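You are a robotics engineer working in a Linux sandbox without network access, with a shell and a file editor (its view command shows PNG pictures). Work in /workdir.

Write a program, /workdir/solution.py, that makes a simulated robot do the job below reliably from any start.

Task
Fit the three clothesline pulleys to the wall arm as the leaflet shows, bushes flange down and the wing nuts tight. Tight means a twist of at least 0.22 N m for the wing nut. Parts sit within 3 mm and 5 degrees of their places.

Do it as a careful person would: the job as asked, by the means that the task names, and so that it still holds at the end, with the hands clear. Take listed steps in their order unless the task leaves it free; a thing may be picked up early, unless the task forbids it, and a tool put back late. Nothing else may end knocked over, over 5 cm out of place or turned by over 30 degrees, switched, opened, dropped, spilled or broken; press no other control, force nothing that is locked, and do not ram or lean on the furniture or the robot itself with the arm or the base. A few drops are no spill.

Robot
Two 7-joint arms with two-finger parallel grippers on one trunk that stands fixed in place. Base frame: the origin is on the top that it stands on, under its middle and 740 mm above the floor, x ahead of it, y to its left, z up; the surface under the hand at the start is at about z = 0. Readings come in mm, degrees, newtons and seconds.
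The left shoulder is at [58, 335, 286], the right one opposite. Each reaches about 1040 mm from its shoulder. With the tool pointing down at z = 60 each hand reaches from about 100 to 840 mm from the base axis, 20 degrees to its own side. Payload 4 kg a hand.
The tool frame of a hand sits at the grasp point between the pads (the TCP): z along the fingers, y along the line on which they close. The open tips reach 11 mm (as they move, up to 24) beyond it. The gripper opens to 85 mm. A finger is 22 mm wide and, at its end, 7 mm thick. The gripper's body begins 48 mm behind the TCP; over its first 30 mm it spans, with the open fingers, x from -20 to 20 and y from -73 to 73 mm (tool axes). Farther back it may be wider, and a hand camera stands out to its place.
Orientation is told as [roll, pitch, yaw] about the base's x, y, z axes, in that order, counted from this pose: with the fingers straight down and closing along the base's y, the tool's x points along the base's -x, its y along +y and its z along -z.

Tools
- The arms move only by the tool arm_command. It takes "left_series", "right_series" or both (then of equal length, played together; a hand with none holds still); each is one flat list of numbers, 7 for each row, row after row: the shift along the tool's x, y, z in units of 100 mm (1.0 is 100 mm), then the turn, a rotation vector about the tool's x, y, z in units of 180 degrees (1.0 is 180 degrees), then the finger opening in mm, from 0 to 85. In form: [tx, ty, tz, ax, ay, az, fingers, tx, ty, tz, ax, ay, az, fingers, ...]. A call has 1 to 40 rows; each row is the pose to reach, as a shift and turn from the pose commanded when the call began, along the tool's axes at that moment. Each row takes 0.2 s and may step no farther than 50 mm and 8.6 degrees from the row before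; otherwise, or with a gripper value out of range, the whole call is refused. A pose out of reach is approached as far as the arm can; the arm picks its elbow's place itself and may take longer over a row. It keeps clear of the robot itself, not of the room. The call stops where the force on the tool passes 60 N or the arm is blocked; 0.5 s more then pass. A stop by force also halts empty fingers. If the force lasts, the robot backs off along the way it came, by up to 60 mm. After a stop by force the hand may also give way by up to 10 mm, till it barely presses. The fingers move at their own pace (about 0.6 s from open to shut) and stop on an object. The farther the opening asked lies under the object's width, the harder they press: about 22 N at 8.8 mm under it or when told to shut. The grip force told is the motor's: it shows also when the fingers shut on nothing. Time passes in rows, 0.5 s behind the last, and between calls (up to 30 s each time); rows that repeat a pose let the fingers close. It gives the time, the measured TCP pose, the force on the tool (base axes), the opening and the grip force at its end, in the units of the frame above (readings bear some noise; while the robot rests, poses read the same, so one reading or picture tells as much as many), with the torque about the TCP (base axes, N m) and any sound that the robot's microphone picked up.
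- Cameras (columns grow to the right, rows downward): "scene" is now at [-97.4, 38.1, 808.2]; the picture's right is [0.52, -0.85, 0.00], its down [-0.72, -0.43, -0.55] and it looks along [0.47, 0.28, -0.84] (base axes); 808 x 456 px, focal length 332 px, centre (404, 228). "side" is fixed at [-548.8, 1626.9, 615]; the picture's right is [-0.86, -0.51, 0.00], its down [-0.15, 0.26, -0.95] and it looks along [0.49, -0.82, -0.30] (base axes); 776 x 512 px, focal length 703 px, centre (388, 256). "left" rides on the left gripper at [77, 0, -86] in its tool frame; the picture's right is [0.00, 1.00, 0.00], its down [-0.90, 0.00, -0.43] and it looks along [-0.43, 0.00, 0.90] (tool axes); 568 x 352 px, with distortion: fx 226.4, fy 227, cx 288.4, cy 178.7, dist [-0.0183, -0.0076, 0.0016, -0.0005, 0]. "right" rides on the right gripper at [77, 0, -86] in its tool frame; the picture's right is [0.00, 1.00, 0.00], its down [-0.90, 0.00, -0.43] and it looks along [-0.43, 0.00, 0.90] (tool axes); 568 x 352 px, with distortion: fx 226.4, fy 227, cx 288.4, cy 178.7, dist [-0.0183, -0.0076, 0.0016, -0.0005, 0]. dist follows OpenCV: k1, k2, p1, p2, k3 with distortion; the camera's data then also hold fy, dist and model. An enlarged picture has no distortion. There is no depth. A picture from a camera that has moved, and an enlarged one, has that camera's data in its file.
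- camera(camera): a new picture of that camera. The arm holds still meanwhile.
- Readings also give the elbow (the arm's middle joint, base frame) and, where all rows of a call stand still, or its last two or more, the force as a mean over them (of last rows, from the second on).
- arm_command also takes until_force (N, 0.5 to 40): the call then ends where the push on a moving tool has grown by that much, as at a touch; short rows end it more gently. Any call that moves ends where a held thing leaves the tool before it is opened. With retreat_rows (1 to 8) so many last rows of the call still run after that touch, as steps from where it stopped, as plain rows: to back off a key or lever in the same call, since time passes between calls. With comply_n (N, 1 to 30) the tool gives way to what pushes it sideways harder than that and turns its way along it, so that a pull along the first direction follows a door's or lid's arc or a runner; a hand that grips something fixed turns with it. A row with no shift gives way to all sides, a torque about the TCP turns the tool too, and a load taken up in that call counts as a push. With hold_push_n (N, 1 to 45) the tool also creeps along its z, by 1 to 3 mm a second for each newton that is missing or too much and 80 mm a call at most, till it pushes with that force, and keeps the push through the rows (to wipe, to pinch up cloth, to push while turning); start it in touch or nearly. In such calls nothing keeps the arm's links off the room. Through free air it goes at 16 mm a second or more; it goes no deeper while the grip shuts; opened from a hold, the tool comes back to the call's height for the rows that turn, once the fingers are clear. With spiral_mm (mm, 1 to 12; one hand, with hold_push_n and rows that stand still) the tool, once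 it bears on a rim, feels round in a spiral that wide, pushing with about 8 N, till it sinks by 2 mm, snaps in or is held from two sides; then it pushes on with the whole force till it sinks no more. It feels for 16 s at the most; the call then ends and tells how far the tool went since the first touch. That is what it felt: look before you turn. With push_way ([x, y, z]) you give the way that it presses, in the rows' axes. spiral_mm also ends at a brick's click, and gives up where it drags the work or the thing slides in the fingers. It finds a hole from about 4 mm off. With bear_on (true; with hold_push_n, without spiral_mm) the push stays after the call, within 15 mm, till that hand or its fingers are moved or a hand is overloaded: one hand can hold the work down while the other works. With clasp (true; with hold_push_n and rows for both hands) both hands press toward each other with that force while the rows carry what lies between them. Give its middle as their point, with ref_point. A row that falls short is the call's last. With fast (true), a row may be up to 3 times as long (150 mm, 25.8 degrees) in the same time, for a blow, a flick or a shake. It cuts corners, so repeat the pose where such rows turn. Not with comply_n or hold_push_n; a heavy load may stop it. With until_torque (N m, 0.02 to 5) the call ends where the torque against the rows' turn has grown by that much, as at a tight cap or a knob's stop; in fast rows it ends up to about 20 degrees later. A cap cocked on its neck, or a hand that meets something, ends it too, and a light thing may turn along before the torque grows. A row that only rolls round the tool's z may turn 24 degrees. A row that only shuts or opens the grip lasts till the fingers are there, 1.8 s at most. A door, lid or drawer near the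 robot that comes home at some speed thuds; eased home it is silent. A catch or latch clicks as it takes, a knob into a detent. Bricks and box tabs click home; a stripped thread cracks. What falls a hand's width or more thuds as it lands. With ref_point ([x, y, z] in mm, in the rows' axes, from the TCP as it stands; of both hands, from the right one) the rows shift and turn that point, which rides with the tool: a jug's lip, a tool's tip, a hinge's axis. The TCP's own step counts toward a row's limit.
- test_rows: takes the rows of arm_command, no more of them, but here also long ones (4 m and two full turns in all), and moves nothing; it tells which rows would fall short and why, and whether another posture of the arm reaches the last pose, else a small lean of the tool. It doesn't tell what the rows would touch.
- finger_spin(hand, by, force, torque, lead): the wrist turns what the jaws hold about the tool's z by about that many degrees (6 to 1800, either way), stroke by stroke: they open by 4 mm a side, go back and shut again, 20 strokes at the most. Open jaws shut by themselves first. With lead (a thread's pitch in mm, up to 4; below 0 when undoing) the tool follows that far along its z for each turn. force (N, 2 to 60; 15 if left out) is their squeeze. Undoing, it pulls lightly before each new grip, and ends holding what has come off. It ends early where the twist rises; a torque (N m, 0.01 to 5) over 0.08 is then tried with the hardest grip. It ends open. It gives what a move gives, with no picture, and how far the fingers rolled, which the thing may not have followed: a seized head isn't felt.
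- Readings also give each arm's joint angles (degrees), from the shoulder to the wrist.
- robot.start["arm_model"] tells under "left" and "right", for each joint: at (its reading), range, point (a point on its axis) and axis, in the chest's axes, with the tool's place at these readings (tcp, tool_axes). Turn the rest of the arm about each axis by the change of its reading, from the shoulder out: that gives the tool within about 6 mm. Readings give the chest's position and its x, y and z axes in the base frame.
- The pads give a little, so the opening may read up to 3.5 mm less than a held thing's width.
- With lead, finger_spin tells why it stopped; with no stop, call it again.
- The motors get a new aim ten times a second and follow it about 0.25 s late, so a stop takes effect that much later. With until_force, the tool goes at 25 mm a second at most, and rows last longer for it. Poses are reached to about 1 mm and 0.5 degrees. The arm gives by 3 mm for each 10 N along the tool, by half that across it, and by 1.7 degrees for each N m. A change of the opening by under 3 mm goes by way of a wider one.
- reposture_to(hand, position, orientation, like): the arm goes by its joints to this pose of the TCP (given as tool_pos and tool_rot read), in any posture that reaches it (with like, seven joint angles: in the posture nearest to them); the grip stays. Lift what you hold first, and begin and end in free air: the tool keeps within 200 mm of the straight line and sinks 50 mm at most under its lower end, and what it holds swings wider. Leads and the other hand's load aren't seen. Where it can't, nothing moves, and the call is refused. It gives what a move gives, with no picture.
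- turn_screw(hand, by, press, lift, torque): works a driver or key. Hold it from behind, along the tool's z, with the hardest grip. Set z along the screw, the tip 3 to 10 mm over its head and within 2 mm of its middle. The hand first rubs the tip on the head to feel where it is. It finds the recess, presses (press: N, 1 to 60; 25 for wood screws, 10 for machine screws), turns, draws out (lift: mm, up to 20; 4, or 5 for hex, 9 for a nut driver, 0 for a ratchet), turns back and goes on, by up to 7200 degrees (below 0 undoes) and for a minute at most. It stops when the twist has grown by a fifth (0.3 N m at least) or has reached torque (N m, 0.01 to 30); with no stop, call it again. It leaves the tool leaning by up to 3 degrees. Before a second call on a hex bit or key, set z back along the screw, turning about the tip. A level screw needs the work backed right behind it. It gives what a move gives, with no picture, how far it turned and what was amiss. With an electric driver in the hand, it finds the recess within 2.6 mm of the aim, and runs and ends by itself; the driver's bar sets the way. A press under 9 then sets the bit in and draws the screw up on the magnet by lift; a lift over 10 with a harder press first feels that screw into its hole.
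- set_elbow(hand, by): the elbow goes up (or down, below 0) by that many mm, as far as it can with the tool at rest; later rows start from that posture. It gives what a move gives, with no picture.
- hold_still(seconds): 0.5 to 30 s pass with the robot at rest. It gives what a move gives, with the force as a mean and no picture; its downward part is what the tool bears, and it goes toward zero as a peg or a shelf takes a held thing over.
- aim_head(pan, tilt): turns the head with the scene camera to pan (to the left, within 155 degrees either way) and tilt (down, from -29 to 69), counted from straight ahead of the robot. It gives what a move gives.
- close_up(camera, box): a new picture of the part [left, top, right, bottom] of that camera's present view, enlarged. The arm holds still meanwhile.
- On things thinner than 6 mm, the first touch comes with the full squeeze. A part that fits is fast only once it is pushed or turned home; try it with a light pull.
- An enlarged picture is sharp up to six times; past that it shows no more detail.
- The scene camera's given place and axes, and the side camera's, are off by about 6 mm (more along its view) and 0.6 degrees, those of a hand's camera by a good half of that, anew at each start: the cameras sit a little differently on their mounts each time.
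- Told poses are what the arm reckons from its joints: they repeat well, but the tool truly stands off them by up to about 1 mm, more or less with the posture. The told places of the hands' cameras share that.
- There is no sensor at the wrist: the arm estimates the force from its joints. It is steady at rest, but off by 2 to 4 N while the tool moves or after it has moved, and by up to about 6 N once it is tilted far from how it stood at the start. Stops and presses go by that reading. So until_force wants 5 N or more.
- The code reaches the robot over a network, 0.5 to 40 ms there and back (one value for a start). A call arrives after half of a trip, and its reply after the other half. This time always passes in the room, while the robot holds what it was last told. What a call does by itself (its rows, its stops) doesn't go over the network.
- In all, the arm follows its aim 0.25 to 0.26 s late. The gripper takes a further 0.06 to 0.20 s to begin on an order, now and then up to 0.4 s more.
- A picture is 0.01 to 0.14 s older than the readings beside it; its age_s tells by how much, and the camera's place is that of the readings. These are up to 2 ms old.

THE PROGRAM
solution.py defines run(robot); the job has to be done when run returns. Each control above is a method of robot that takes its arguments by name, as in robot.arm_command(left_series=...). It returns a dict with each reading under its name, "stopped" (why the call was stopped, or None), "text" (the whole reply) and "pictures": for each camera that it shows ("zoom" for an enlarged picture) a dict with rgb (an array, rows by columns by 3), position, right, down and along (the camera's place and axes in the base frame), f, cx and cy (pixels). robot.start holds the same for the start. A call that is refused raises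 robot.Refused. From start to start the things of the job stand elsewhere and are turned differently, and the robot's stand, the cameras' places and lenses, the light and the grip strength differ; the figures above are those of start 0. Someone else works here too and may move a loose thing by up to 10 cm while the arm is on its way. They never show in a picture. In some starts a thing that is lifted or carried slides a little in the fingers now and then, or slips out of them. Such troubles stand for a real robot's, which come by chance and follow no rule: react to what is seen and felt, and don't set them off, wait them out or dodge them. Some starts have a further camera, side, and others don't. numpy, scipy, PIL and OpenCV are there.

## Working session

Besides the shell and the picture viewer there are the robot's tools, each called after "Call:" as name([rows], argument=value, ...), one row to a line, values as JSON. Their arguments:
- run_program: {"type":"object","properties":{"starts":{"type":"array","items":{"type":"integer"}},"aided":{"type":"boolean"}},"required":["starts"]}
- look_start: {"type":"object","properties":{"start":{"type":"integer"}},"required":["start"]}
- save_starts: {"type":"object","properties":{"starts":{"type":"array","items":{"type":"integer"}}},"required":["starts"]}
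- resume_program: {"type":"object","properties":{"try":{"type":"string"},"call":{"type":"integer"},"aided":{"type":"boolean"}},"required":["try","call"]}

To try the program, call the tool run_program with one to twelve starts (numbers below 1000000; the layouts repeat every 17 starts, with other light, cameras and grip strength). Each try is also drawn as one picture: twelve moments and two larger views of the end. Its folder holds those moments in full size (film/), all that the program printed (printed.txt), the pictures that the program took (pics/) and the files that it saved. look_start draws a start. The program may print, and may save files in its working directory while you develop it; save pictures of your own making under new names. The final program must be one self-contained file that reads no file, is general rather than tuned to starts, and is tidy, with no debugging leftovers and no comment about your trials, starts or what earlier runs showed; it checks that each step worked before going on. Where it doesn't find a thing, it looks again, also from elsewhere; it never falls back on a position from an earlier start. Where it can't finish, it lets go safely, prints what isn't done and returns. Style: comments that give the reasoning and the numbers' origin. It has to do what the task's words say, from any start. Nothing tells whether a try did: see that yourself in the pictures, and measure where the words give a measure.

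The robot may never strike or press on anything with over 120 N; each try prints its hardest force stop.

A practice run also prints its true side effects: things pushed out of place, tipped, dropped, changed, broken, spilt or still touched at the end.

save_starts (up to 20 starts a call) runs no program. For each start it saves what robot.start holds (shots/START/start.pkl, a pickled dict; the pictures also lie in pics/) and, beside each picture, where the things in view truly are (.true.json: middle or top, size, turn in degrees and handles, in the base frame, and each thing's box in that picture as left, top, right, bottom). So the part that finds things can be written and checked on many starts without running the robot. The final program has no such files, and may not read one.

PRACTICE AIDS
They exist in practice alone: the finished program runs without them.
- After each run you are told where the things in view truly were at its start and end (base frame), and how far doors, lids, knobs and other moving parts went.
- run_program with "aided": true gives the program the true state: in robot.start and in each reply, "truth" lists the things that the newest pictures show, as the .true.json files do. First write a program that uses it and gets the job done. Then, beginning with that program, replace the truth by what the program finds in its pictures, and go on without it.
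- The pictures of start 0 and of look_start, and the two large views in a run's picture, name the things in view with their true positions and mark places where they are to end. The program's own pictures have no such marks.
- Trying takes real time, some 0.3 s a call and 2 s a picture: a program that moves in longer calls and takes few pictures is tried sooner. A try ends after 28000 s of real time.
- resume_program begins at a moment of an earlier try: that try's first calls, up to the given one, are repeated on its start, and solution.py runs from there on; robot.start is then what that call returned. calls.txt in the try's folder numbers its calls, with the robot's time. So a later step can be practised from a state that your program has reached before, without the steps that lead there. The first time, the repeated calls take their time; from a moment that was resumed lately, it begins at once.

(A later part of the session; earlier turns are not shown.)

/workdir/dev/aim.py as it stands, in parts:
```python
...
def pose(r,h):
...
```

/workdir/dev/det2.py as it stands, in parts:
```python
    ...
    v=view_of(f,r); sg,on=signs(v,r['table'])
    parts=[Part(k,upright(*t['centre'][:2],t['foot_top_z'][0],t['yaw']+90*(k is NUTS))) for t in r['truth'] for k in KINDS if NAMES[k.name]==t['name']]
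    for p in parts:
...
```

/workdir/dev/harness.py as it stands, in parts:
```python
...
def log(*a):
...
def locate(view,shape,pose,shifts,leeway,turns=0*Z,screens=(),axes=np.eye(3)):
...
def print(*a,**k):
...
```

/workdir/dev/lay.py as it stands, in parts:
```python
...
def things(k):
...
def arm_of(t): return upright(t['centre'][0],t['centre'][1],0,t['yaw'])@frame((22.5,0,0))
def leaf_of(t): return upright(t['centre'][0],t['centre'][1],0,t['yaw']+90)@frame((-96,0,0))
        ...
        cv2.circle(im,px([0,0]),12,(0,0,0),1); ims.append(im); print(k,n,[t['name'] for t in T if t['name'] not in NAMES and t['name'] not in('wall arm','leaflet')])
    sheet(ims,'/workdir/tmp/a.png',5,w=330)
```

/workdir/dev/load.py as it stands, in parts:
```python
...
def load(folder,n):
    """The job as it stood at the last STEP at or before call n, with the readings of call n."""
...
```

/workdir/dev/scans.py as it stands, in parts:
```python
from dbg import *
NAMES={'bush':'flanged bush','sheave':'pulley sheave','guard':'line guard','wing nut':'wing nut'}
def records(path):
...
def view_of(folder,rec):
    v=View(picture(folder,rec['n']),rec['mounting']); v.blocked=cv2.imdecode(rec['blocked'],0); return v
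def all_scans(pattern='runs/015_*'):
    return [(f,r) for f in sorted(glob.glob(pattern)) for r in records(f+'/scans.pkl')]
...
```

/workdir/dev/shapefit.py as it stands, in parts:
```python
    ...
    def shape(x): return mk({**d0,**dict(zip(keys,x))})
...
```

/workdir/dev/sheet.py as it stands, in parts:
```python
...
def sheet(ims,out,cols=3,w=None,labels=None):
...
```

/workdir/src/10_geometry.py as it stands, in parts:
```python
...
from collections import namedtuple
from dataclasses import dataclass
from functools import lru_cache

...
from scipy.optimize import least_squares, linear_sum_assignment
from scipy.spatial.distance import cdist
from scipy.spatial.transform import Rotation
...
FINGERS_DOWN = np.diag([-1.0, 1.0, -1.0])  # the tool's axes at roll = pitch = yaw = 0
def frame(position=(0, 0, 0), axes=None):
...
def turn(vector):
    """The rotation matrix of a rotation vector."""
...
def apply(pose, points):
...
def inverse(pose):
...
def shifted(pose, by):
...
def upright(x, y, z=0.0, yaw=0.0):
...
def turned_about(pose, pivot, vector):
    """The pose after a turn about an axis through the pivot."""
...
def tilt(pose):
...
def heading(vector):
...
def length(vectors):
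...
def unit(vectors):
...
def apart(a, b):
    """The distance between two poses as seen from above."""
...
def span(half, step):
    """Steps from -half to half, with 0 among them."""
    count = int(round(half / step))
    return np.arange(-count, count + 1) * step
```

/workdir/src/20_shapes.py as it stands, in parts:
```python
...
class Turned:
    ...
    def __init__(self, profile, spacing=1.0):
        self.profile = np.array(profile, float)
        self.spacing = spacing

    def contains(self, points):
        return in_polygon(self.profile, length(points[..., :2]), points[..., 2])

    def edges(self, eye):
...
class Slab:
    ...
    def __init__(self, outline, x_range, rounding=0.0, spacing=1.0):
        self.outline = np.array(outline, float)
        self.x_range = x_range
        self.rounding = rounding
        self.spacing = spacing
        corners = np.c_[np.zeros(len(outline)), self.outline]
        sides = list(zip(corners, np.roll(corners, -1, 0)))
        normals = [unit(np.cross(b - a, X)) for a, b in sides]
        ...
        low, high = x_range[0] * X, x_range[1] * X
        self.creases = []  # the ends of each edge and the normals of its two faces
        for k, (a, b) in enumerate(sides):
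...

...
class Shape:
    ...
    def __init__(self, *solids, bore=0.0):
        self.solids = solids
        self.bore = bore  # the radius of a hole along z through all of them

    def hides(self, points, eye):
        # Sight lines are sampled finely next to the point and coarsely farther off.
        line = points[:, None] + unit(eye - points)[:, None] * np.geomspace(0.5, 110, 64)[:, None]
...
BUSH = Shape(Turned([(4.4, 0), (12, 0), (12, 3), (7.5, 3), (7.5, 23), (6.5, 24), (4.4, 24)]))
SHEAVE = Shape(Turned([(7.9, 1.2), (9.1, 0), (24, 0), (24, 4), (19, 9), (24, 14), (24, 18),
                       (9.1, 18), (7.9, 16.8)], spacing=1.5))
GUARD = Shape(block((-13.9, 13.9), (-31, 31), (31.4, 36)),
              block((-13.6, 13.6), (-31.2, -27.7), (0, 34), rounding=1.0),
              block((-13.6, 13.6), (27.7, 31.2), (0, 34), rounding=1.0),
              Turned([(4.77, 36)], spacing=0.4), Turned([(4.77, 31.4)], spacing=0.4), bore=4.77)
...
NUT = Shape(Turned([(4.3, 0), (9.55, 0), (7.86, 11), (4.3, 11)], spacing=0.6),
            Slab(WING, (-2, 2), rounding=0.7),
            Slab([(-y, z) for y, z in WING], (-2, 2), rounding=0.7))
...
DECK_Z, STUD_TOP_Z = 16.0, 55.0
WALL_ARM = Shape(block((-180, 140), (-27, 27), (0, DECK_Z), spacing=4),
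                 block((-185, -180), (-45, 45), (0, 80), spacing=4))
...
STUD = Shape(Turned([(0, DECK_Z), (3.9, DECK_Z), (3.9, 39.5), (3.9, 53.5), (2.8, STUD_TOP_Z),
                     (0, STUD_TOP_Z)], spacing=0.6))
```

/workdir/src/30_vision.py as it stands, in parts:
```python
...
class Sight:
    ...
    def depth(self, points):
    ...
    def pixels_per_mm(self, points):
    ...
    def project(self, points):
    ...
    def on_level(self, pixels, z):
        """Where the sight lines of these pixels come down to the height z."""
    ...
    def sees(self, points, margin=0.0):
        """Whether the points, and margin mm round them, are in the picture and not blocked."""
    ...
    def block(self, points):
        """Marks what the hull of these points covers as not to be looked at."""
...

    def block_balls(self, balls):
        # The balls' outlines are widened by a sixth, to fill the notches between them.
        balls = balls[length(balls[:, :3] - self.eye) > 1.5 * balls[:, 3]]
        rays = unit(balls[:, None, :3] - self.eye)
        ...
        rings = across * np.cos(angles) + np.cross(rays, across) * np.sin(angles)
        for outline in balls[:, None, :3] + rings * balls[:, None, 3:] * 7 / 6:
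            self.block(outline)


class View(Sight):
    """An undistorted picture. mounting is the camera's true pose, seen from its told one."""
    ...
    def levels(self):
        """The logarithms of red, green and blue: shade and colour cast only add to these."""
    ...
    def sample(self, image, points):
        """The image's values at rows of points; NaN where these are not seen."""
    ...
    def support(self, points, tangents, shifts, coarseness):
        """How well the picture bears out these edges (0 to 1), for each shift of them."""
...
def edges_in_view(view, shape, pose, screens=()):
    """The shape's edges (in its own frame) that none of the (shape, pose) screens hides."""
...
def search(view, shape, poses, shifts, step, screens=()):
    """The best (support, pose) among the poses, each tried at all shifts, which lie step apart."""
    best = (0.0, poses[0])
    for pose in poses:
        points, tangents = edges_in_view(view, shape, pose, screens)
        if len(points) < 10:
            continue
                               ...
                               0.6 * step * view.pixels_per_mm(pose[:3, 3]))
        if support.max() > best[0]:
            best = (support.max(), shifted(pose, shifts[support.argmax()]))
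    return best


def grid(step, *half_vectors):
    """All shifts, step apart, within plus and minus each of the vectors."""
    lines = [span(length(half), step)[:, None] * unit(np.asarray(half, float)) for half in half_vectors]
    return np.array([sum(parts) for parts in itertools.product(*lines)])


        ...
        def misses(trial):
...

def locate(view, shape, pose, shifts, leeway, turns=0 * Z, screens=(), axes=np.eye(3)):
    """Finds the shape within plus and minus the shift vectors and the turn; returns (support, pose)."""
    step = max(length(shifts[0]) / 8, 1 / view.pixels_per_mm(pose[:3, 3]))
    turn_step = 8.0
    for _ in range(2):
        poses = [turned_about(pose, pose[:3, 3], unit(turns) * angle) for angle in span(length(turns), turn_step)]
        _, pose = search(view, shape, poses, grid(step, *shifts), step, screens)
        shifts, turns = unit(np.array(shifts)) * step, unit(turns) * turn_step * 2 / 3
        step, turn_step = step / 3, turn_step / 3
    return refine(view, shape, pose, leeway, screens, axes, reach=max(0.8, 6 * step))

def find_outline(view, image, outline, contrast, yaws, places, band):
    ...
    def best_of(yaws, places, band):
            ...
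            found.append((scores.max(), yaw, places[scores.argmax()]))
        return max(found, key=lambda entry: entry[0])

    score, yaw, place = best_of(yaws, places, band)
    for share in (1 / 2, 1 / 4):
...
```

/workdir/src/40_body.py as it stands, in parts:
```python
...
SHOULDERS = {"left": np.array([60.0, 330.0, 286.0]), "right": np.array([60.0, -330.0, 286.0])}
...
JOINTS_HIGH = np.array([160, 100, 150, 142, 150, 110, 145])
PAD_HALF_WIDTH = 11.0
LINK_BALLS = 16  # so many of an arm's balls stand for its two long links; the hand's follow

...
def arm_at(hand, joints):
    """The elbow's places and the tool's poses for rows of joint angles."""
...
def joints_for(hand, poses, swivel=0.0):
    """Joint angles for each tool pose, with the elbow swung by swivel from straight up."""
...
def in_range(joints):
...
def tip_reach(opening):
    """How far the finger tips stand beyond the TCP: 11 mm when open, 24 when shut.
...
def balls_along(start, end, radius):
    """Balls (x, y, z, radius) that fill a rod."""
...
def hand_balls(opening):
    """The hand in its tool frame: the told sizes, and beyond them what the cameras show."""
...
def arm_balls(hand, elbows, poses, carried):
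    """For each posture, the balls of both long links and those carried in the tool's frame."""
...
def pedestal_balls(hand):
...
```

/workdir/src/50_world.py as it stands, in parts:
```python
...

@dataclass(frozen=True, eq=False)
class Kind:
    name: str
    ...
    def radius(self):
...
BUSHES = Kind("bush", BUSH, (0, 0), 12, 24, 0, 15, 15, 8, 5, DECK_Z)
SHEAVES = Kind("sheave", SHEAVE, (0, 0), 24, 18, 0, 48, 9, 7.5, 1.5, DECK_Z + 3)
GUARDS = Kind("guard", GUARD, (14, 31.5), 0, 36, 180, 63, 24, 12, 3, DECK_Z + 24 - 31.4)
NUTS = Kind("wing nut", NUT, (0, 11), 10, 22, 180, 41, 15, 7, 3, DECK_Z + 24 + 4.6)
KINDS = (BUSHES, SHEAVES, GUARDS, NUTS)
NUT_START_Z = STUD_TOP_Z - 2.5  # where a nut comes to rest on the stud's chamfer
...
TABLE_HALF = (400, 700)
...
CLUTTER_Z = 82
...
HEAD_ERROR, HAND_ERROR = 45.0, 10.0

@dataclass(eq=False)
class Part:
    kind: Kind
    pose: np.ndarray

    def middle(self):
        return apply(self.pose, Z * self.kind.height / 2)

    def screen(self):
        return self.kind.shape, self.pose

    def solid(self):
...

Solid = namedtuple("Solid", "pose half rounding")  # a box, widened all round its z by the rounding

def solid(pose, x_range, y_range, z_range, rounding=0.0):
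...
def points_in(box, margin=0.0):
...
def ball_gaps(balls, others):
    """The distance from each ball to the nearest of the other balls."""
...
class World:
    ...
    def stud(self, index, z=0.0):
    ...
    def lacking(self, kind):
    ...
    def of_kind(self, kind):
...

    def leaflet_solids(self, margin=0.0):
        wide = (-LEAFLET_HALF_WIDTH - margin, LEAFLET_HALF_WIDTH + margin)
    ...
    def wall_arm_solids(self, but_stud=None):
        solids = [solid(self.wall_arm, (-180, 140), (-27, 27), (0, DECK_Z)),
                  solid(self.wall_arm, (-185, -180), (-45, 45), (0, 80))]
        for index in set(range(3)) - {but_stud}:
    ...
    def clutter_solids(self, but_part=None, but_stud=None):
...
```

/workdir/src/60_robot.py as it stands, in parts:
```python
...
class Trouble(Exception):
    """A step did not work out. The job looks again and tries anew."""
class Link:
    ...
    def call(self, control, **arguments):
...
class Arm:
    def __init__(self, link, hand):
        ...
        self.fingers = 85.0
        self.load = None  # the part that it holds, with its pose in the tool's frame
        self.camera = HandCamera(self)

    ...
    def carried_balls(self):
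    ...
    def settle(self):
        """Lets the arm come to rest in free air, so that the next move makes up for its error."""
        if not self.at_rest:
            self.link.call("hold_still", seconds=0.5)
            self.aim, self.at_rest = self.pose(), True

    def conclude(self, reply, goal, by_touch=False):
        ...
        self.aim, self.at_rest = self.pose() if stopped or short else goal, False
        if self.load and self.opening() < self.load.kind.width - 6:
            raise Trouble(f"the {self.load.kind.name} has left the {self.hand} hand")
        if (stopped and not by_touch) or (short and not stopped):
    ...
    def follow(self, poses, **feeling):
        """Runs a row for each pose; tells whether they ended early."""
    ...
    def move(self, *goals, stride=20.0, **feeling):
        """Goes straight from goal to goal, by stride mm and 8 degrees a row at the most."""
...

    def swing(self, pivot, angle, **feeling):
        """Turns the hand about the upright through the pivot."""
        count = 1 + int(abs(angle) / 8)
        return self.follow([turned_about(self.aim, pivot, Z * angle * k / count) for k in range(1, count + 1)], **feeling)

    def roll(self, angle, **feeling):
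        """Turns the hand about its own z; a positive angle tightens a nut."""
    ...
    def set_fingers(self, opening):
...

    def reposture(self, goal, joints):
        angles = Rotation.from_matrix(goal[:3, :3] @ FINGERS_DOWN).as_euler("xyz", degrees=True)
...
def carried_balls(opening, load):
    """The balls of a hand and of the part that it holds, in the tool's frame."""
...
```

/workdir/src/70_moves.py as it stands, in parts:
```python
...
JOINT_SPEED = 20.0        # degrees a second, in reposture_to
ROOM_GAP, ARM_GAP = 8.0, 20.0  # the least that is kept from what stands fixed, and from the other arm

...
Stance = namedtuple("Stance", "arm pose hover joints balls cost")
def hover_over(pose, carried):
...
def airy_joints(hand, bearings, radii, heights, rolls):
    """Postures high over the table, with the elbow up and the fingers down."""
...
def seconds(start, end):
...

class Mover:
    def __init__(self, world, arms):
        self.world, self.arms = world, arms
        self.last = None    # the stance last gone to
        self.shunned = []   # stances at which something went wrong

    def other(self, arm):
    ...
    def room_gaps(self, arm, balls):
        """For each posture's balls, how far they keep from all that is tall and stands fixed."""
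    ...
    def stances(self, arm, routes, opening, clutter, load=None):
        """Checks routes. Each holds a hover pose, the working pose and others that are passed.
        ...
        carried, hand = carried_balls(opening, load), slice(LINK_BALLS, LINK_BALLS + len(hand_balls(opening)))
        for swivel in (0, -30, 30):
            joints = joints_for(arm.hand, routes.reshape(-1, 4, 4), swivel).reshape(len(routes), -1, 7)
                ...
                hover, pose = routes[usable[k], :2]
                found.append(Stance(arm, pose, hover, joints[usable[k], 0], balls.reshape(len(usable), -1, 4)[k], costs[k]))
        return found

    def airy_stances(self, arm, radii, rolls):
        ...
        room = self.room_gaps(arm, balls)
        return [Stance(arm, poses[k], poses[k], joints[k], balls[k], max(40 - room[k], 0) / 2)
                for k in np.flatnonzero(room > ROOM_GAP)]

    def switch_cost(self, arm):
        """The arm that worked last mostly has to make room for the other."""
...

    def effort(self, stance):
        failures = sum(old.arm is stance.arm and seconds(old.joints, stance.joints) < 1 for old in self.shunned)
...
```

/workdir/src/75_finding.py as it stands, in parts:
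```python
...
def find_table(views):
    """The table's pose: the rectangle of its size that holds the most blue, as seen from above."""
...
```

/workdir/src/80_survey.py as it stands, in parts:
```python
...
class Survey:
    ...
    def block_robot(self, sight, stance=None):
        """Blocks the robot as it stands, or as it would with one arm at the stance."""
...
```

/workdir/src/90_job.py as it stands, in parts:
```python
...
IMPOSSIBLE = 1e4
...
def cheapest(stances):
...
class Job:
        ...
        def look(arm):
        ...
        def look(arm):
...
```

```bash
cd /workdir && cat > dev/t14.py <<'EOF'
__name__='x'
exec(open('/workdir/dev/lay.py').read())
class Still:
    class Refused(Exception): pass
    def __init__(s,start): s.start=start
def turning(job,index):
    base=job.world.stud(index,NUTS.seat_z)[:3,3]; routes=[]
    for yaw in range(0,360,15):
        end=frame(base+(3.5+tip_reach(17))*Z,turn(yaw*Z)@FINGERS_DOWN)
        stroke=[end@upright(0,0,0,-a) for a in np.linspace(0,190,9)]
        routes.append([hover_over(stroke[-1],hand_balls(56.)),end,*stroke])
    return min(cheapest(job.mover.stances(a,routes,56.,job.world.clutter_solids(but_stud=index))) for a in job.arms)
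for k in range(17):
    start=pickle.load(open(f'shots/{k}/start.pkl','rb')); job=Job(Still(start)); w=job.world; T=things(k)
    W=arm_of([t for t in T if t['name']=='wall arm'][0]); w.leaflet=leaf_of([t for t in T if t['name']=='leaflet'][0]); w.doubt=HAND_ERROR
    w.table=find_table([job.survey.block_robot(View(start['pictures']['scene']))])[1]
    w.fitted=[[Part(kk,upright(0,0,kk.seat_z)) for kk in KINDS] for _ in range(3)]
    w.wall_arm=W; c0=[turning(job,i) for i in range(3)]
    out=[]
    for i in range(3):
        if c0[i]>6:
            D=grid(10,80*X,80*Y); D=D[np.argsort(length(D))]
            for d in D:
                w.wall_arm=shifted(W,d); c=turning(job,i)
                if c<6: out.append((i,d[:2].tolist(),round(c,1),[round(turning(job,j),1) for j in range(3)])); break
    print(k,np.round(c0,1),out,flush=True)
EOF
python3 dev/t14.py | sed 's/np.float64//g'
```

```text
0 [0. 0. 0.] []
1 [0. 0. 0.] []
2 [0. 0. 0.] []
3 [0. 0. 0.] []
4 [    0.     0. 10000.] [(2, [30.0, 10.0], (0.0), [(0.0), (0.0), (0.0)])]
5 [    0.     1. 10000.] [(2, [20.0, -20.0], (5.9), [(0.0), (0.0), (5.9)])]
6 [0. 0. 0.] []
7 [0.  0.  1.4] []
8 [0. 0. 0.] []
9 [0. 0. 0.] []
10 [    0.     0. 10000.] [(2, [20.0, 0.0], (5.5), [(0.0), (0.0), (5.5)])]
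11 [0. 0. 0.] []
12 [0. 0. 0.] []
13 [0. 0. 0.] []
14 [3.8 0.  2.2] []
15 [0.  3.7 5.5] []
16 [0.  0.  4.6] []
```

```bash
cd /workdir && cat > dev/t15.py <<'EOF'
from scans import *
SH={'flanged bush':BUSH,'pulley sheave':SHEAVE,'line guard':GUARD,'wing nut':NUT,'stud':STUD,'wall arm':WALL_ARM}
R=[(f,r) for f in sorted(glob.glob('runs/015_*')) for r in records(f+'/locate.pkl') if r['name']=='stud']
for n in range(4): print(n,np.sort([round(float(r['result'][0]),2) for f,r in R if len(r['screens'])-2==n]))
R.sort(key=lambda e:e[1]['result'][0]); ims=[];lab=[]
for f,r in R[:7]+R[-2:]:
    v=view_of(f,r); sc=[(SH[a],b) for a,b in r['screens'] if a in SH]
    im=v.rgb.copy(); P,_=edges_in_view(v,STUD,r['result'][1],sc)
    for u in v.project(apply(r['result'][1],P))[::2]: cv2.circle(im,tuple(u.round().astype(int)),1,(255,0,0),-1)
    ims.append(im[:,90:-90]); lab.append('%s %d %.2f'%(f[-7:],r['n'],r['result'][0]))
sheet(ims,'tmp/a.png',3,labels=lab)
EOF
python3 dev/t15.py
```

```text
0 [0.45 0.53 0.54 0.55 0.56 0.59 0.61 0.64 0.64 0.65 0.67 0.67 0.69 0.7  0.72 0.81 0.81 0.82 0.83]
1 [0.56 0.67 0.68 0.69 0.7  0.72 0.73 0.74 0.75 0.78 0.79 0.8  0.8  0.81 0.83 0.84 0.89]
2 [0.45 0.51 0.53 0.54 0.54 0.57 0.57 0.61 0.64 0.67 0.68 0.68 0.68 0.69 0.71 0.72 0.72 0.76 0.77]
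3 [0.5  0.61 0.65 0.69 0.69 0.71 0.76 0.76 0.83]
```

View /workdir/tmp/a.png

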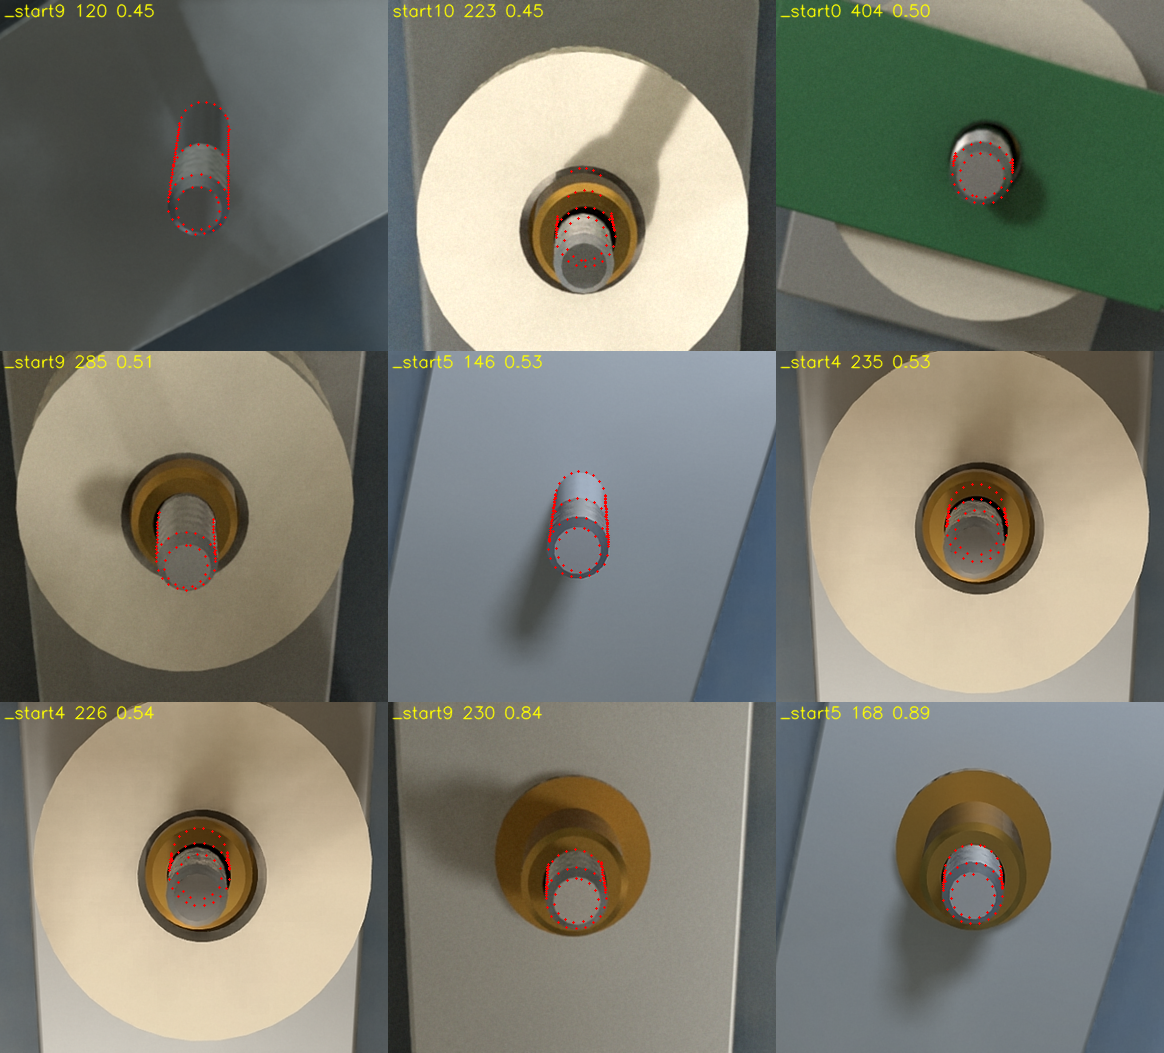

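```bash
cd /workdir && cat > dev/det3.py <<'EOF'
from scans import *
S=all_scans()
S=[s for k,s in enumerate(S) if 'start13' not in s[0] or k%5==0]
def signs(view,table):
    rows,columns=np.indices(view.blocked.shape)
    ground=view.on_level(np.dstack([columns,rows]),0)
    on_table=np.all(np.abs(apply(inverse(table),ground)[...,:2])<TABLE_HALF,-1)&(view.blocked==0)
    filled=np.where(on_table[...,None],view.rgb,np.median(view.rgb[on_table],0)).astype(np.uint8)
    bg=cv2.resize(cv2.medianBlur(cv2.resize(filled,None,fx=1/6,fy=1/6,interpolation=cv2.INTER_AREA),21),tuple(view.size))
    L=view.levels(); d=L-np.log(bg+8.)
    free=cv2.erode(1-view.blocked,np.ones((7,7)))
    gx,gy=(cv2.Sobel(L.mean(2),cv2.CV_32F,*o,scale=1/8)*free for o in((1,0),(0,1)))
    sg=SIG*np.median(view.pixels_per_mm(ground[on_table]))
    xx,yy,xy=(cv2.GaussianBlur(a,(0,0),sg) for a in(gx*gx,gy*gy,gx*gy))
    corner=np.sqrt(np.maximum((xx+yy)/2-np.hypot((xx-yy)/2,xy),0))
    return {GUARDS:(d@(-1,1,0)>.13)*1.,BUSHES:(d@(1,0,-1)>.55)*1.,SHEAVES:(d[...,0]>.3)*(d@(1,0,-1)>.1)*1.,NUTS:corner}
SIG=float(sys.argv[1]); cell=4
x,y=np.meshgrid(span(TABLE_HALF[0]+20,cell),span(TABLE_HALF[1]+20,cell))
res={k:dict(true=[],err=[],false=[]) for k in KINDS}; worst=[]
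for f,r in S:
    v=view_of(f,r)
    parts=[Part(k,upright(*t['centre'][:2],t['foot_top_z'][0],t['yaw']+90*(k is NUTS))) for t in r['truth'] for k in KINDS if NAMES[k.name]==t['name']]
    good=[p for p in parts if p.pose[2,3]<1 and v.sees(p.middle(),p.kind.radius()) and v.pixels_per_mm(p.middle())>.38]
    sg=signs(v,r['table']); b0=v.blocked.copy()
    for k in KINDS:
        G=apply(r['table'],np.dstack([x,y,0*x+k.height*.7]))
        def dens():
            m=np.nan_to_num(v.sample(sg[k],G))*(v.pixels_per_mm(G)>.35)*(v.depth(G)>10)
            return cv2.GaussianBlur(m,(0,0),(k.radius()/2 if k is not NUTS else 4)/cell)
        v.blocked=b0.copy(); m=dens()
        for p in good:
            if p.kind is k:
                mm=m*(length(G[...,:2]-p.pose[:2,3])<30); i=np.unravel_index(mm.argmax(),m.shape)
                res[k]['true'].append(mm.max()); res[k]['err'].append(length(G[i][:2]-p.pose[:2,3]))
        for p in parts: v.block(points_in(p.solid(),5))
        if k is NUTS: sg=signs(v,r['table'])
        m=dens(); fl=[]
        for _ in range(4):
            i=np.unravel_index(m.argmax(),m.shape); fl.append(m.max())
            if k is NUTS and _==0: worst.append((m.max(),f,r['n'],v.project(G[i]),v))
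            m=m*(length(G-G[i])>35)
        res[k]['false'].append(fl)
for k in KINDS:
    R=res[k]; print(k.name,len(R['true']),'true',np.percentile(R['true'],[0,5,25,50]),'err',np.percentile(R['err'],[50,95,100]).round(),'false 1st',np.percentile(np.array(R['false'])[:,0],[50,75,90]),'4th',np.percentile(np.array(R['false'])[:,3],[50,90]))
worst.sort(key=lambda e:-e[0]); ims=[]
for s,f,n,u,v in worst[:48:2]:
    im=np.where(v.blocked[...,None],v.rgb*(1,.6,.6),v.rgb).astype(np.uint8)
    ims.append(cv2.resize(cv2.getRectSubPix(im,(90,90),tuple(map(float,u))),None,fx=2,fy=2))
sheet(ims,'tmp/a.png',8,labels=['%.3f'%e[0] for e in worst[:48:2]])
EOF
python3 dev/det3.py 4 | tail -1;  python3 dev/det3.py 7
```

```text
wing nut 69 true [0.042 0.047 0.081 0.108] err [ 3. 14. 29.] false 1st [0.057 0.075 0.099] 4th [0.022 0.042]
bush 36 true [0.446 0.65  0.797 0.829] err [ 7. 19. 28.] false 1st [0.899 1.    1.   ] 4th [0.015 1.   ]
sheave 60 true [0.004 0.458 0.664 0.685] err [ 6. 14. 20.] false 1st [0.851 0.997 1.   ] 4th [0.373 0.998]
guard 50 true [0.053 0.478 0.567 0.612] err [ 5. 18. 24.] false 1st [0. 0. 0.] 4th [0. 0.]
wing nut 69 true [0.03  0.041 0.069 0.093] err [ 5. 19. 29.] false 1st [0.05  0.069 0.094] 4th [0.023 0.041]
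```

View /workdir/tmp/a.png

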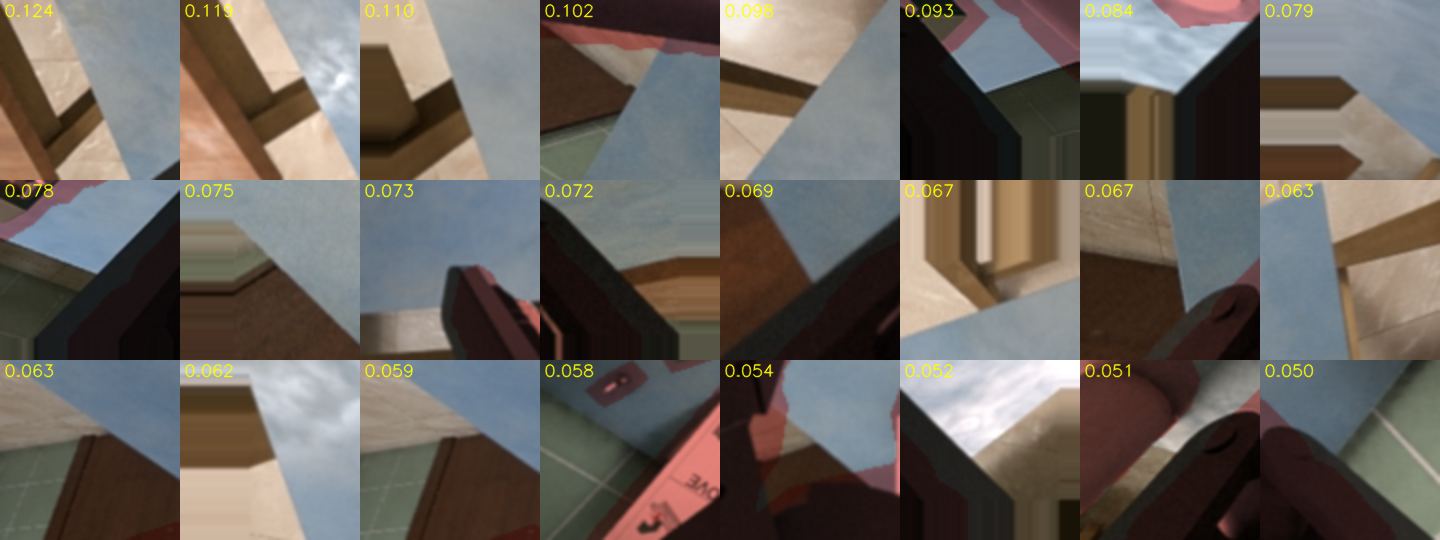

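```bash
cd /workdir && sed -i 's/span(TABLE_HALF\[0\]+20,cell),span(TABLE_HALF\[1\]+20,cell)/span(TABLE_HALF[0]-40,cell),span(TABLE_HALF[1]-40,cell)/; s/np.ones((7,7))/np.ones((11,11))/' dev/det3.py && cat >> dev/det3.py <<'EOF'
print('edge dist',sorted({round(float((TABLE_HALF-np.abs(apply(inverse(r['table']),t['centre'])[:2])).min()),-1) for f,r in S for t in r['truth'] if t['name'] in NAMES.values()})[:8])
EOF
python3 dev/det3.py 5
```

```text
bush 36 true [0.446 0.65  0.797 0.829] err [ 7. 19. 28.] false 1st [0.    0.    0.803] 4th [0.    0.004]
sheave 60 true [0.004 0.458 0.664 0.685] err [ 6. 14. 20.] false 1st [0.068 0.535 0.791] 4th [0.001 0.315]
guard 50 true [0.053 0.478 0.567 0.612] err [ 5. 18. 24.] false 1st [0. 0. 0.] 4th [0. 0.]
wing nut 69 true [0.037 0.046 0.079 0.105] err [ 4. 14. 29.] false 1st [0.028 0.045 0.075] 4th [0.015 0.023]
edge dist [90.0, 120.0, 160.0, 170.0, 180.0, 190.0, 200.0, 210.0]
```

View /workdir/tmp/a.png

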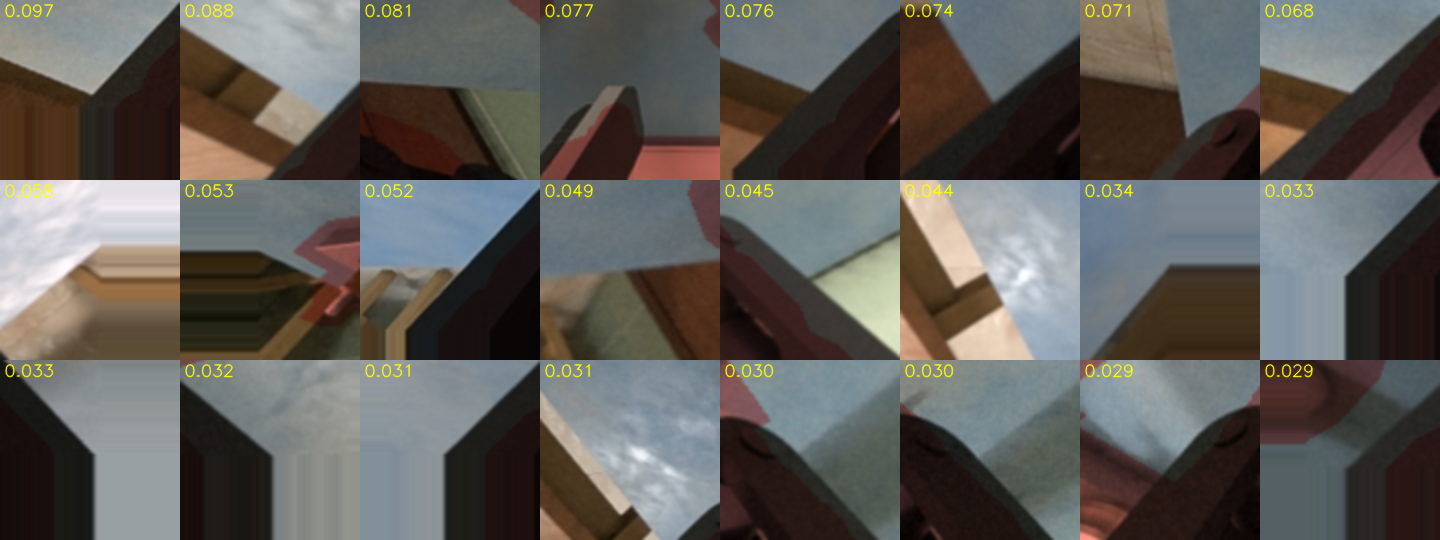

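```bash
cd /workdir && cp -r src tmp/src_015 && python3 - <<'EOF'
def sub(path, *pairs):
    s = open(path).read()
    for a, b in pairs:
        assert s.count(a) == 1, (path, a, s.count(a))
        s = s.replace(a, b)
    open(path, 'w').write(s)

sub('src/10_geometry.py',
 ('from dataclasses import dataclass\n', 'from contextlib import suppress\nfrom dataclasses import dataclass, replace\n'),
 ('from scipy.spatial.distance', 'from scipy.sparse.csgraph import dijkstra\nfrom scipy.spatial.distance'),
 ('''    return np.arange(-count, count + 1) * step
''', '''    return np.arange(-count, count + 1) * step


def grid(step, *half_vectors):
    """All vectors, step apart, within plus and minus each of the given ones."""
    points = np.zeros((1, 3))
    for half in half_vectors:
        points = (points[:, None] + span(length(half), step)[:, None] * unit(half)).reshape(-1, 3)
    return points
'''))

sub('src/20_shapes.py',
 ('''        self.spacing = spacing

    def contains(self, points):
        return in_polygon''', '''        self.spacing = spacing
        self.corners = np.array([turn(angle * Z) @ (r, 0, z) for r, z in profile for angle in range(0, 360, 15)])

    def contains(self, points):
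        return in_polygon'''),
 ('''        self.creases = []  # the ends''', '''        self.corners = np.vstack([corners + low, corners + high])
        self.creases = []  # the ends'''),
 ('''through all of them
''', '''through all of them
        self.corners = np.vstack([solid.corners for solid in solids])
        self.radius = length(self.corners[:, :2]).max()
'''))

sub('src/30_vision.py',
 ('''    def block_balls(self, balls):
        # The balls' outlines are widened by a sixth, to fill the notches between them.
''', '''    def block_balls(self, balls, margin):
        # The balls' outlines are widened by a sixth, to fill the notches between them.
'''),
 ('rings * balls[:, None, 3:] * 7 / 6:', 'rings * (balls[:, None, 3:] * 7 / 6 + margin):'),
 ('''    """The best (support, pose) among the poses, each tried at all shifts, which lie step apart."""
    best = (0.0, poses[0])
''', '''    """Tries each pose at all shifts, which lie step apart; returns its best (support, pose), best first."""
    found = [(0.0, poses[len(poses) // 2])]
'''),
 ('''        if support.max() > best[0]:
            best = (support.max(), shifted(pose, shifts[support.argmax()]))
    return best


def grid(step, *half_vectors):
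    """All shifts, step apart, within plus and minus each of the vectors."""
    lines = [span(length(half), step)[:, None] * unit(np.asarray(half, float)) for half in half_vectors]
    return np.array([sum(parts) for parts in itertools.product(*lines)])
''', '''        found.append((support.max(), shifted(pose, shifts[support.argmax()])))
    return sorted(found, key=lambda entry: -entry[0])


def best_fit(fits):
    return max(fits, key=lambda entry: entry[0])
'''),
 ('''def locate(view, shape, pose, shifts, leeway, turns=0 * Z, screens=(), axes=np.eye(3)):
    """Finds the shape within plus and minus the shift vectors and the turn; returns (support, pose)."""
    step = max(length(shifts[0]) / 8, 1 / view.pixels_per_mm(pose[:3, 3]))
    turn_step = 8.0
    for _ in range(2):
        poses = [turned_about(pose, pose[:3, 3], unit(turns) * angle) for angle in span(length(turns), turn_step)]
        _, pose = search(view, shape, poses, grid(step, *shifts), step, screens)
        shifts, turns = unit(np.array(shifts)) * step, unit(turns) * turn_step * 2 / 3
        step, turn_step = step / 3, turn_step / 3
''', '''def locate(view, shape, pose, shifts, leeway, turns=(), screens=(), axes=np.eye(3)):
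    """Finds the shape within plus and minus the shift and turn vectors; returns (support, pose)."""
    step = max(length(shifts[0]) / 8, 1 / view.pixels_per_mm(pose[:3, 3]))
    for _ in range(2):
        turn_step = np.degrees(1.5 * step / shape.radius)
        poses = [turned_about(pose, pose[:3, 3], vector) for vector in grid(turn_step, *turns)]
        _, pose = search(view, shape, poses, grid(step, *shifts), step, screens)[0]
        shifts = [unit(half) * step for half in shifts]
        turns = [unit(half) * turn_step / 2.5 for half in turns]
        step /= 3
'''),
 ('''        return max(found, key=lambda entry: entry[0])

    score, yaw''', '''        return best_fit(found)

    score, yaw'''))

s = open('src/50_world.py').read()
a, b = s.index('@dataclass(frozen=True, eq=False)\nclass Kind'), s.index('KINDS = (')
s = s[:a] + '''# A way to hold a part: its width across the pads, the points between them that they should
# cover, the turn of the line on which they close from the part's y, the turn about that line
# at which the part lies on its side, and the height in the part's frame that the tips stay above.
Hold = namedtuple("Hold", "width touch yaw side floor_z", defaults=(0, 90, -np.inf))


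@dataclass(frozen=True, eq=False)
class Kind:
    name: str
    shape: Shape
    half: tuple      # the half sizes of its footprint along x and y, inside the rounding
    rounding: float
    height: float
    period: float    # the turn about its bore that leaves it the same; 0 if it is round
    seat_z: float    # the height of its base when it is fitted
    holds: tuple     # the first is the usual one, the others serve where it lies awkwardly

    def yaws(self):
        """The turns about its bore that leave it the same."""
        return np.arange(0, 360, self.period or 15)

    def radius(self):
        return np.hypot(*self.half) + self.rounding

    def turns(self, angle):
        """The turn about the upright that a search has to cover."""
        return [angle * Z] if self.period else []

    def lying(self, axes, place=(0, 0)):
        """Its pose on the table with these axes, and with its middle over the place."""
        middle = axes[:2, 2] * self.height / 2
        return frame((*(place[:2] - middle), -(self.shape.corners @ axes[2]).min()), axes)

    def balls(self):
        radius = min(self.half) + self.rounding
        end = Y * (max(self.half) + self.rounding - radius)
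        return np.vstack([balls_along(z * Z - end, z * Z + end, radius)
                          for z in (min(radius, self.height / 2), max(self.height - radius, self.height / 2))])

    def grip(self, hold, lean, ups=(Z,)):
        """The load of a hand that leans about its closing line; None if the pads would miss it.

        ups are the directions, in the part's frame, that point up where it is taken and left:
        the finger tips keep 1.5 mm off the table there. Short of that the pads cover the
        hold's points as well as may be, with up to 6 mm to spare.
        """
        axes = turn(hold.yaw * Z) @ turn(lean * Y) @ FINGERS_DOWN
        offsets = grid(0.5, 14 * X, 20 * Z)
        tips = np.mean(hold.touch, 0) + offsets @ axes.T
        outside = (hold.width + FINGER_SPARE) / 2 + FINGER_THICKNESS
        corners = tips[:, None] + grid(1, X, Y) * (PAD_HALF_WIDTH, outside, 0) @ axes.T
        allowed = corners[..., 2].min(1) >= hold.floor_z
        for up in ups:
            allowed &= (corners @ up).min(1) >= (self.shape.corners @ up).min() + 1.5 - 1e-6
        x, _, z = np.moveaxis((hold.touch - tips[:, None]) @ axes, -1, 0)
        cover = np.clip(np.minimum(PAD_HALF_WIDTH - np.abs(x), -z), 0, 6).mean(1) * allowed
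        best = np.argmax(cover - 0.02 * length(offsets))
        if cover[best] < 1.5:
            return None
        return Load(self, inverse(frame(tips[best] - tip_reach(hold.width) * axes[:, 2], axes)), hold.width)


def on_bore(*heights):
    return np.outer(heights, Z)


# The order is the leaflet's. The flange lies on the deck and the sheave on the flange (3 mm);
# the guard's plate lies on the bush (24 mm) and the nut on that plate. A bush is held by its
# barrel or flange, a sheave by both rims, a guard by its legs or across its plate, and a nut
# by its wing tips or hub. Lying, the bush's flange and the nut's cone tip them beyond level.
BUSHES = Kind("bush", BUSH, (0, 0), 12, 24, 0, DECK_Z,
              (Hold(15, on_bore(13, 18, 23), side=103, floor_z=5), Hold(24, on_bore(1.5), side=103)))
SHEAVES = Kind("sheave", SHEAVE, (0, 0), 24, 18, 0, DECK_Z + 3, (Hold(48, on_bore(3, 16)),))
GUARDS = Kind("guard", GUARD, (14, 31.5), 0, 36, 180, DECK_Z + 24 - 31.4,
              (Hold(63, grid(8, 8 * X, 8 * Z) * (0.6, 1, 1) + 26 * Z), Hold(28, grid(5, 5 * Y) + 33 * Z, yaw=90)))
NUTS = Kind("wing nut", NUT, (0, 11), 10, 22, 180, DECK_Z + 24 + 4.6,
            (Hold(41, on_bore(14, 18), side=99), Hold(18, on_bore(4, 9), yaw=90, side=None)))
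''' + s[b:]
s = s.replace('''    def screen(self):
        return self.kind.shape, self.pose
''', '''    def stands(self):
        return tilt(self.pose) < 1

    def screen(self):
        return self.kind.shape, self.pose
''').replace('''Solid = namedtuple(''', '''@dataclass(eq=False)
class Load(Part):
    """A part in a hand, with its pose in the tool's frame."""
    width: float  # across the pads

    def opening(self):
        return self.width + FINGER_SPARE


Solid = namedtuple(''').replace('''    def leaflet_solids(''', '''    def misses(self, kind):
        return len(self.of_kind(kind)) < len(self.lacking(kind))

    def leaflet_solids(''').replace('''        solids = [solid(self.wall_arm, (-180, 140), (-27, 27), (0, DECK_Z)),
''', '''        """The deck first, then all that rises above it."""
        solids = [solid(self.wall_arm, (-180, 140), (-27, 27), (0, DECK_Z)),
''')
open('src/50_world.py', 'w').write(s)

sub('src/40_body.py', ('PAD_HALF_WIDTH = 11.0\n', 'PAD_HALF_WIDTH, FINGER_THICKNESS = 11.0, 7.0\nFINGER_SPARE = 14.0  # the fingers open this much wider than what they take or leave\n'))

sub('src/60_robot.py',
 ('''        self.load = None  # the part that it holds, with its pose in the tool's frame
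''', '''        self.load = None
'''),
 ('''        """Lets the arm come to rest in free air, so that the next move makes up for its error."""
        if not self.at_rest:
            self.link.call("hold_still", seconds=0.5)
            self.aim, self.at_rest = self.pose(), True
''', '''        """Lets the arm come to rest, as a picture is a little older than the readings."""
        if not self.at_rest:
            self.link.call("hold_still", seconds=0.5)
            self.at_rest = True

    def has_lost_load(self):
        return self.load is not None and self.opening() < 3
'''),
 ('''        if self.load and self.opening() < self.load.kind.width - 6:
''', '''        if self.has_lost_load():
'''),
 ('''    def swing(self, pivot, angle, **feeling):''', '''    def swing(self, pivot, angle):'''),
 ('''for k in range(1, count + 1)], **feeling)

    def roll''', '''for k in range(1, count + 1)])

    def roll'''),
 ('''        return self.follow([turned_about(self.aim, pivot''', '''        self.follow([turned_about(self.aim, pivot'''),
 ('''    def reposture(self, goal, joints):''', '''    def close_on(self, width):
        """Shuts the fingers; tells whether they hold that width. It reads up to 3.5 mm less."""
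        self.set_fingers(0)
        return -4 < self.opening() - width < 2.5

    def reposture(self, goal, joints):'''))

s = open('src/70_moves.py').read()
s = s.replace('''ROOM_GAP, ARM_GAP =''', '''SWIVELS = (0, -30, 30)     # the elbow stays up unless it is in the way there
ROOM_GAP, ARM_GAP =''').replace('for swivel in (0, -30, 30):', 'for swivel in SWIVELS:')
s = s.replace('''        self.shunned = []   # stances at which something went wrong
''', '''        self.shunned = []   # stances at which, or on the way to which, something went wrong
        self.random = np.random.default_rng(0)
''').replace('''                found.append(Stance(arm, pose, hover, joints[usable[k], 0], balls.reshape(len(usable), -1, 4)[k], costs[k]))
''', '''                passed = balls.reshape(len(usable), -1, 4)[k]
                found.append(self.rated(Stance(arm, pose, hover, joints[usable[k], 0], passed, costs[k])))
''').replace('''        return [Stance(arm, poses[k], poses[k], joints[k], balls[k], max(40 - room[k], 0) / 2)
''', '''        return [self.rated(Stance(arm, poses[k], poses[k], joints[k], balls[k], max(40 - room[k], 0) / 2))
''')
a = s.index('    def effort(self, stance):')
s = s[:a] + '''    def rated(self, stance):
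        return stance._replace(cost=stance.cost + 15 * sum(alike(stance, old) for old in self.shunned))

    def effort(self, stance):
        return stance.cost + seconds(stance.arm.joints(), stance.joints) + self.switch_cost(stance.arm)

    def shun_last(self):
        if self.last:
            self.shunned.append(self.last)

    def spare_room(self, arm, joints, others, offsets=0.0):
        """For each posture, how much more than needed it keeps from room, other balls and clutter."""
        balls = arm_balls(arm.hand, *arm_at(arm.hand, joints), arm.carried_balls()) + offsets
        return np.array([self.room_gaps(arm, balls) - ROOM_GAP, ball_gaps(balls, others).min(1) - ARM_GAP,
                         (balls[..., 2] - balls[..., 3]).min(1) - CLUTTER_Z - 3])

    def route(self, stance, others, patience=0):
        """The quickest row of postures to the stance that avoids these balls; None if there is none.

        It passes through raised and airy postures and, with patience, through random ones near those.
        """
        arm, postures = stance.arm, [stance.arm.joints(), stance.joints]
        between = []
        for joints, pose in zip(postures, (arm.pose(), stance.hover)):
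            raised = np.array([shifted(pose, Z * rise) for rise in (60, 180)])
            bearings = heading(pose[:3, 3] - SHOULDERS[arm.hand]) + span(20, 20)
            between += [*(joints_for(arm.hand, raised, swivel) for swivel in SWIVELS),
                        airy_joints(arm.hand, bearings, (280, 450), (220, 380), [np.clip(joints[6], -140, 140)])]
        between = np.vstack(between)
        between = np.vstack([between, self.random.normal(self.random.choice([*postures, *between], 150 * patience), 15)])
        between = between[in_range(between) & (self.spare_room(arm, between, others) >= 0).all(0)]
        postures = np.vstack([postures, between[:120]])
        model_error = np.r_[arm.pose()[:3, 3] - arm_at(arm.hand, postures[:1])[1][0, :3, 3], 0]

        @lru_cache(None)
        def is_free(first, second):
            # In reposture_to all joints turn evenly; 2.5 degrees are 35 mm at full reach.
            change = postures[second] - postures[first]
            share = np.linspace(0, 1, 4 + int(np.abs(change).max() / 2.5))[:, None]
            joints = postures[first] + change * share
            spare = self.spare_room(arm, joints, others, (1 - share[:, None]) * model_error * (first == 0))
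            # An arm that stands too near to something may leave, but come no nearer.
            allowed = np.minimum(spare[:, :1] - 2, 0) if first == 0 else 0
            # reposture_to refuses a way on which the tool sinks by 50 mm.
            heights = arm_at(arm.hand, joints)[1][:, 2, 3]
            return (spare >= allowed).all() and heights.min() > heights[[0, -1]].min() - 40

        times = 1 + seconds(postures[:, None], postures)
        for _ in range(1500):
            before, way = dijkstra(times, indices=0, return_predecessors=True)[1], [1]
            if before[1] < 0:
                break
            while way[0]:
                way.insert(0, before[way[0]])
            blocked = next((leg for leg in zip(way, way[1:]) if not is_free(*leg)), None)
            if blocked is None:
                return list(postures[way])
            times[blocked] = times[blocked[::-1]] = np.inf
        return None

    def run_route(self, arm, postures):
        for start, end in zip(postures, postures[1:]):
            # reposture_to refuses wide arcs: one of 75 degrees stays within its 200 mm.
            count = 1 + int(np.abs(end - start)[:6].max() / 75)
            for joints in np.linspace(start, end, count + 1)[1:]:
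                arm.reposture(arm_at(arm.hand, joints[None])[1][0], joints)

    def rise(self, arm):
        hover = hover_over(arm.aim, arm.carried_balls())
        if hover[2, 3] > arm.aim[2, 3] + 6:
            arm.move(hover, stride=12.0)

    def make_room(self, arm, stance):
        """Takes the arm well away from the other's stance; returns the other's route there, or None."""
        def drawback(parked):
            gap = ball_gaps(stance.balls, parked.balls)
            return self.effort(parked) - np.minimum(gap, 250).mean() / 20 - min(gap.min(), 100) / 5

        parkings = sorted((parked for parked in self.airy_stances(arm, (280, 400), [0])
                           if ball_gaps(stance.balls, parked.balls).min() > ARM_GAP), key=drawback)
        for patience in (0, 2):
            if self.route(stance, pedestal_balls(arm.hand), patience):
                for parked in parkings[:4] if patience else parkings:
                    away = self.route(parked, stance.arm.balls(), patience)
                    way = away and self.route(stance, parked.balls, patience)
                    if way:
                        self.run_route(arm, away)
                        return way
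        return None

    def travel(self, stances, drawback=None):
        """Goes to the hover of the best stance to which there is a way, and returns that stance."""
        for arm in self.arms:
            self.rise(arm)
        stances = sorted(stances, key=drawback or self.effort)
        for _ in range(5):
            if not stances:
                break
            self.last = stance = stances[0]
            other = self.other(stance.arm)
            wide_berth = other.balls() + (0, 0, 0, 2 * ARM_GAP)
            way = ball_gaps(stance.balls, wide_berth).min() > ARM_GAP and self.route(stance, wide_berth)
            way = way or self.make_room(other, stance)
            if way:
                self.run_route(stance.arm, way)
                return stance
            self.shun_last()
            stances = [rest for rest in stances if not alike(rest, stance)]
        raise Trouble("no posture with a free way to it reaches the place")

    def approach(self, stances, look):
        """Goes to one of stances() and looks, and again if that shows things to be elsewhere."""
        found = stances()
        for _ in range(4):
            there = self.travel(found)
            look(there.arm)
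            found = stances()
            # From this near, the hand can go on without a planned route.
            near = [stance for stance in found if alike(stance, there) and apart(stance.hover, there.hover) < 25]
            if near and cheapest(near) < cheapest(found) + self.effort(min(found, key=self.effort)) + 5:
                return min(near, key=self.effort)
        raise Trouble("the place is not where it is seen from afar")
'''
s = s.replace('''class Mover:
''', '''def alike(first, second):
    return first.arm is second.arm and np.abs(first.joints - second.joints).max() < 22


def cheapest(stances):
    return min((stance.cost for stance in stances), default=IMPOSSIBLE)


class Mover:
''').replace('''SWIVELS = (''', '''IMPOSSIBLE = 1e4          # the cost of what cannot be done
SWIVELS = (''').replace('SWIVELS = (0, -30, 30)     #', 'SWIVELS = (0, -30, 30)    #')
s = s.replace('''            if near and cheapest(near) < cheapest(found) + self.effort(min(found, key=self.effort)) + 5:
''', '''            if near and min(map(self.effort, near)) < min(map(self.effort, found)) + 5:
''')
open('src/70_moves.py', 'w').write(s)
EOF
```

```text
(no output)
```

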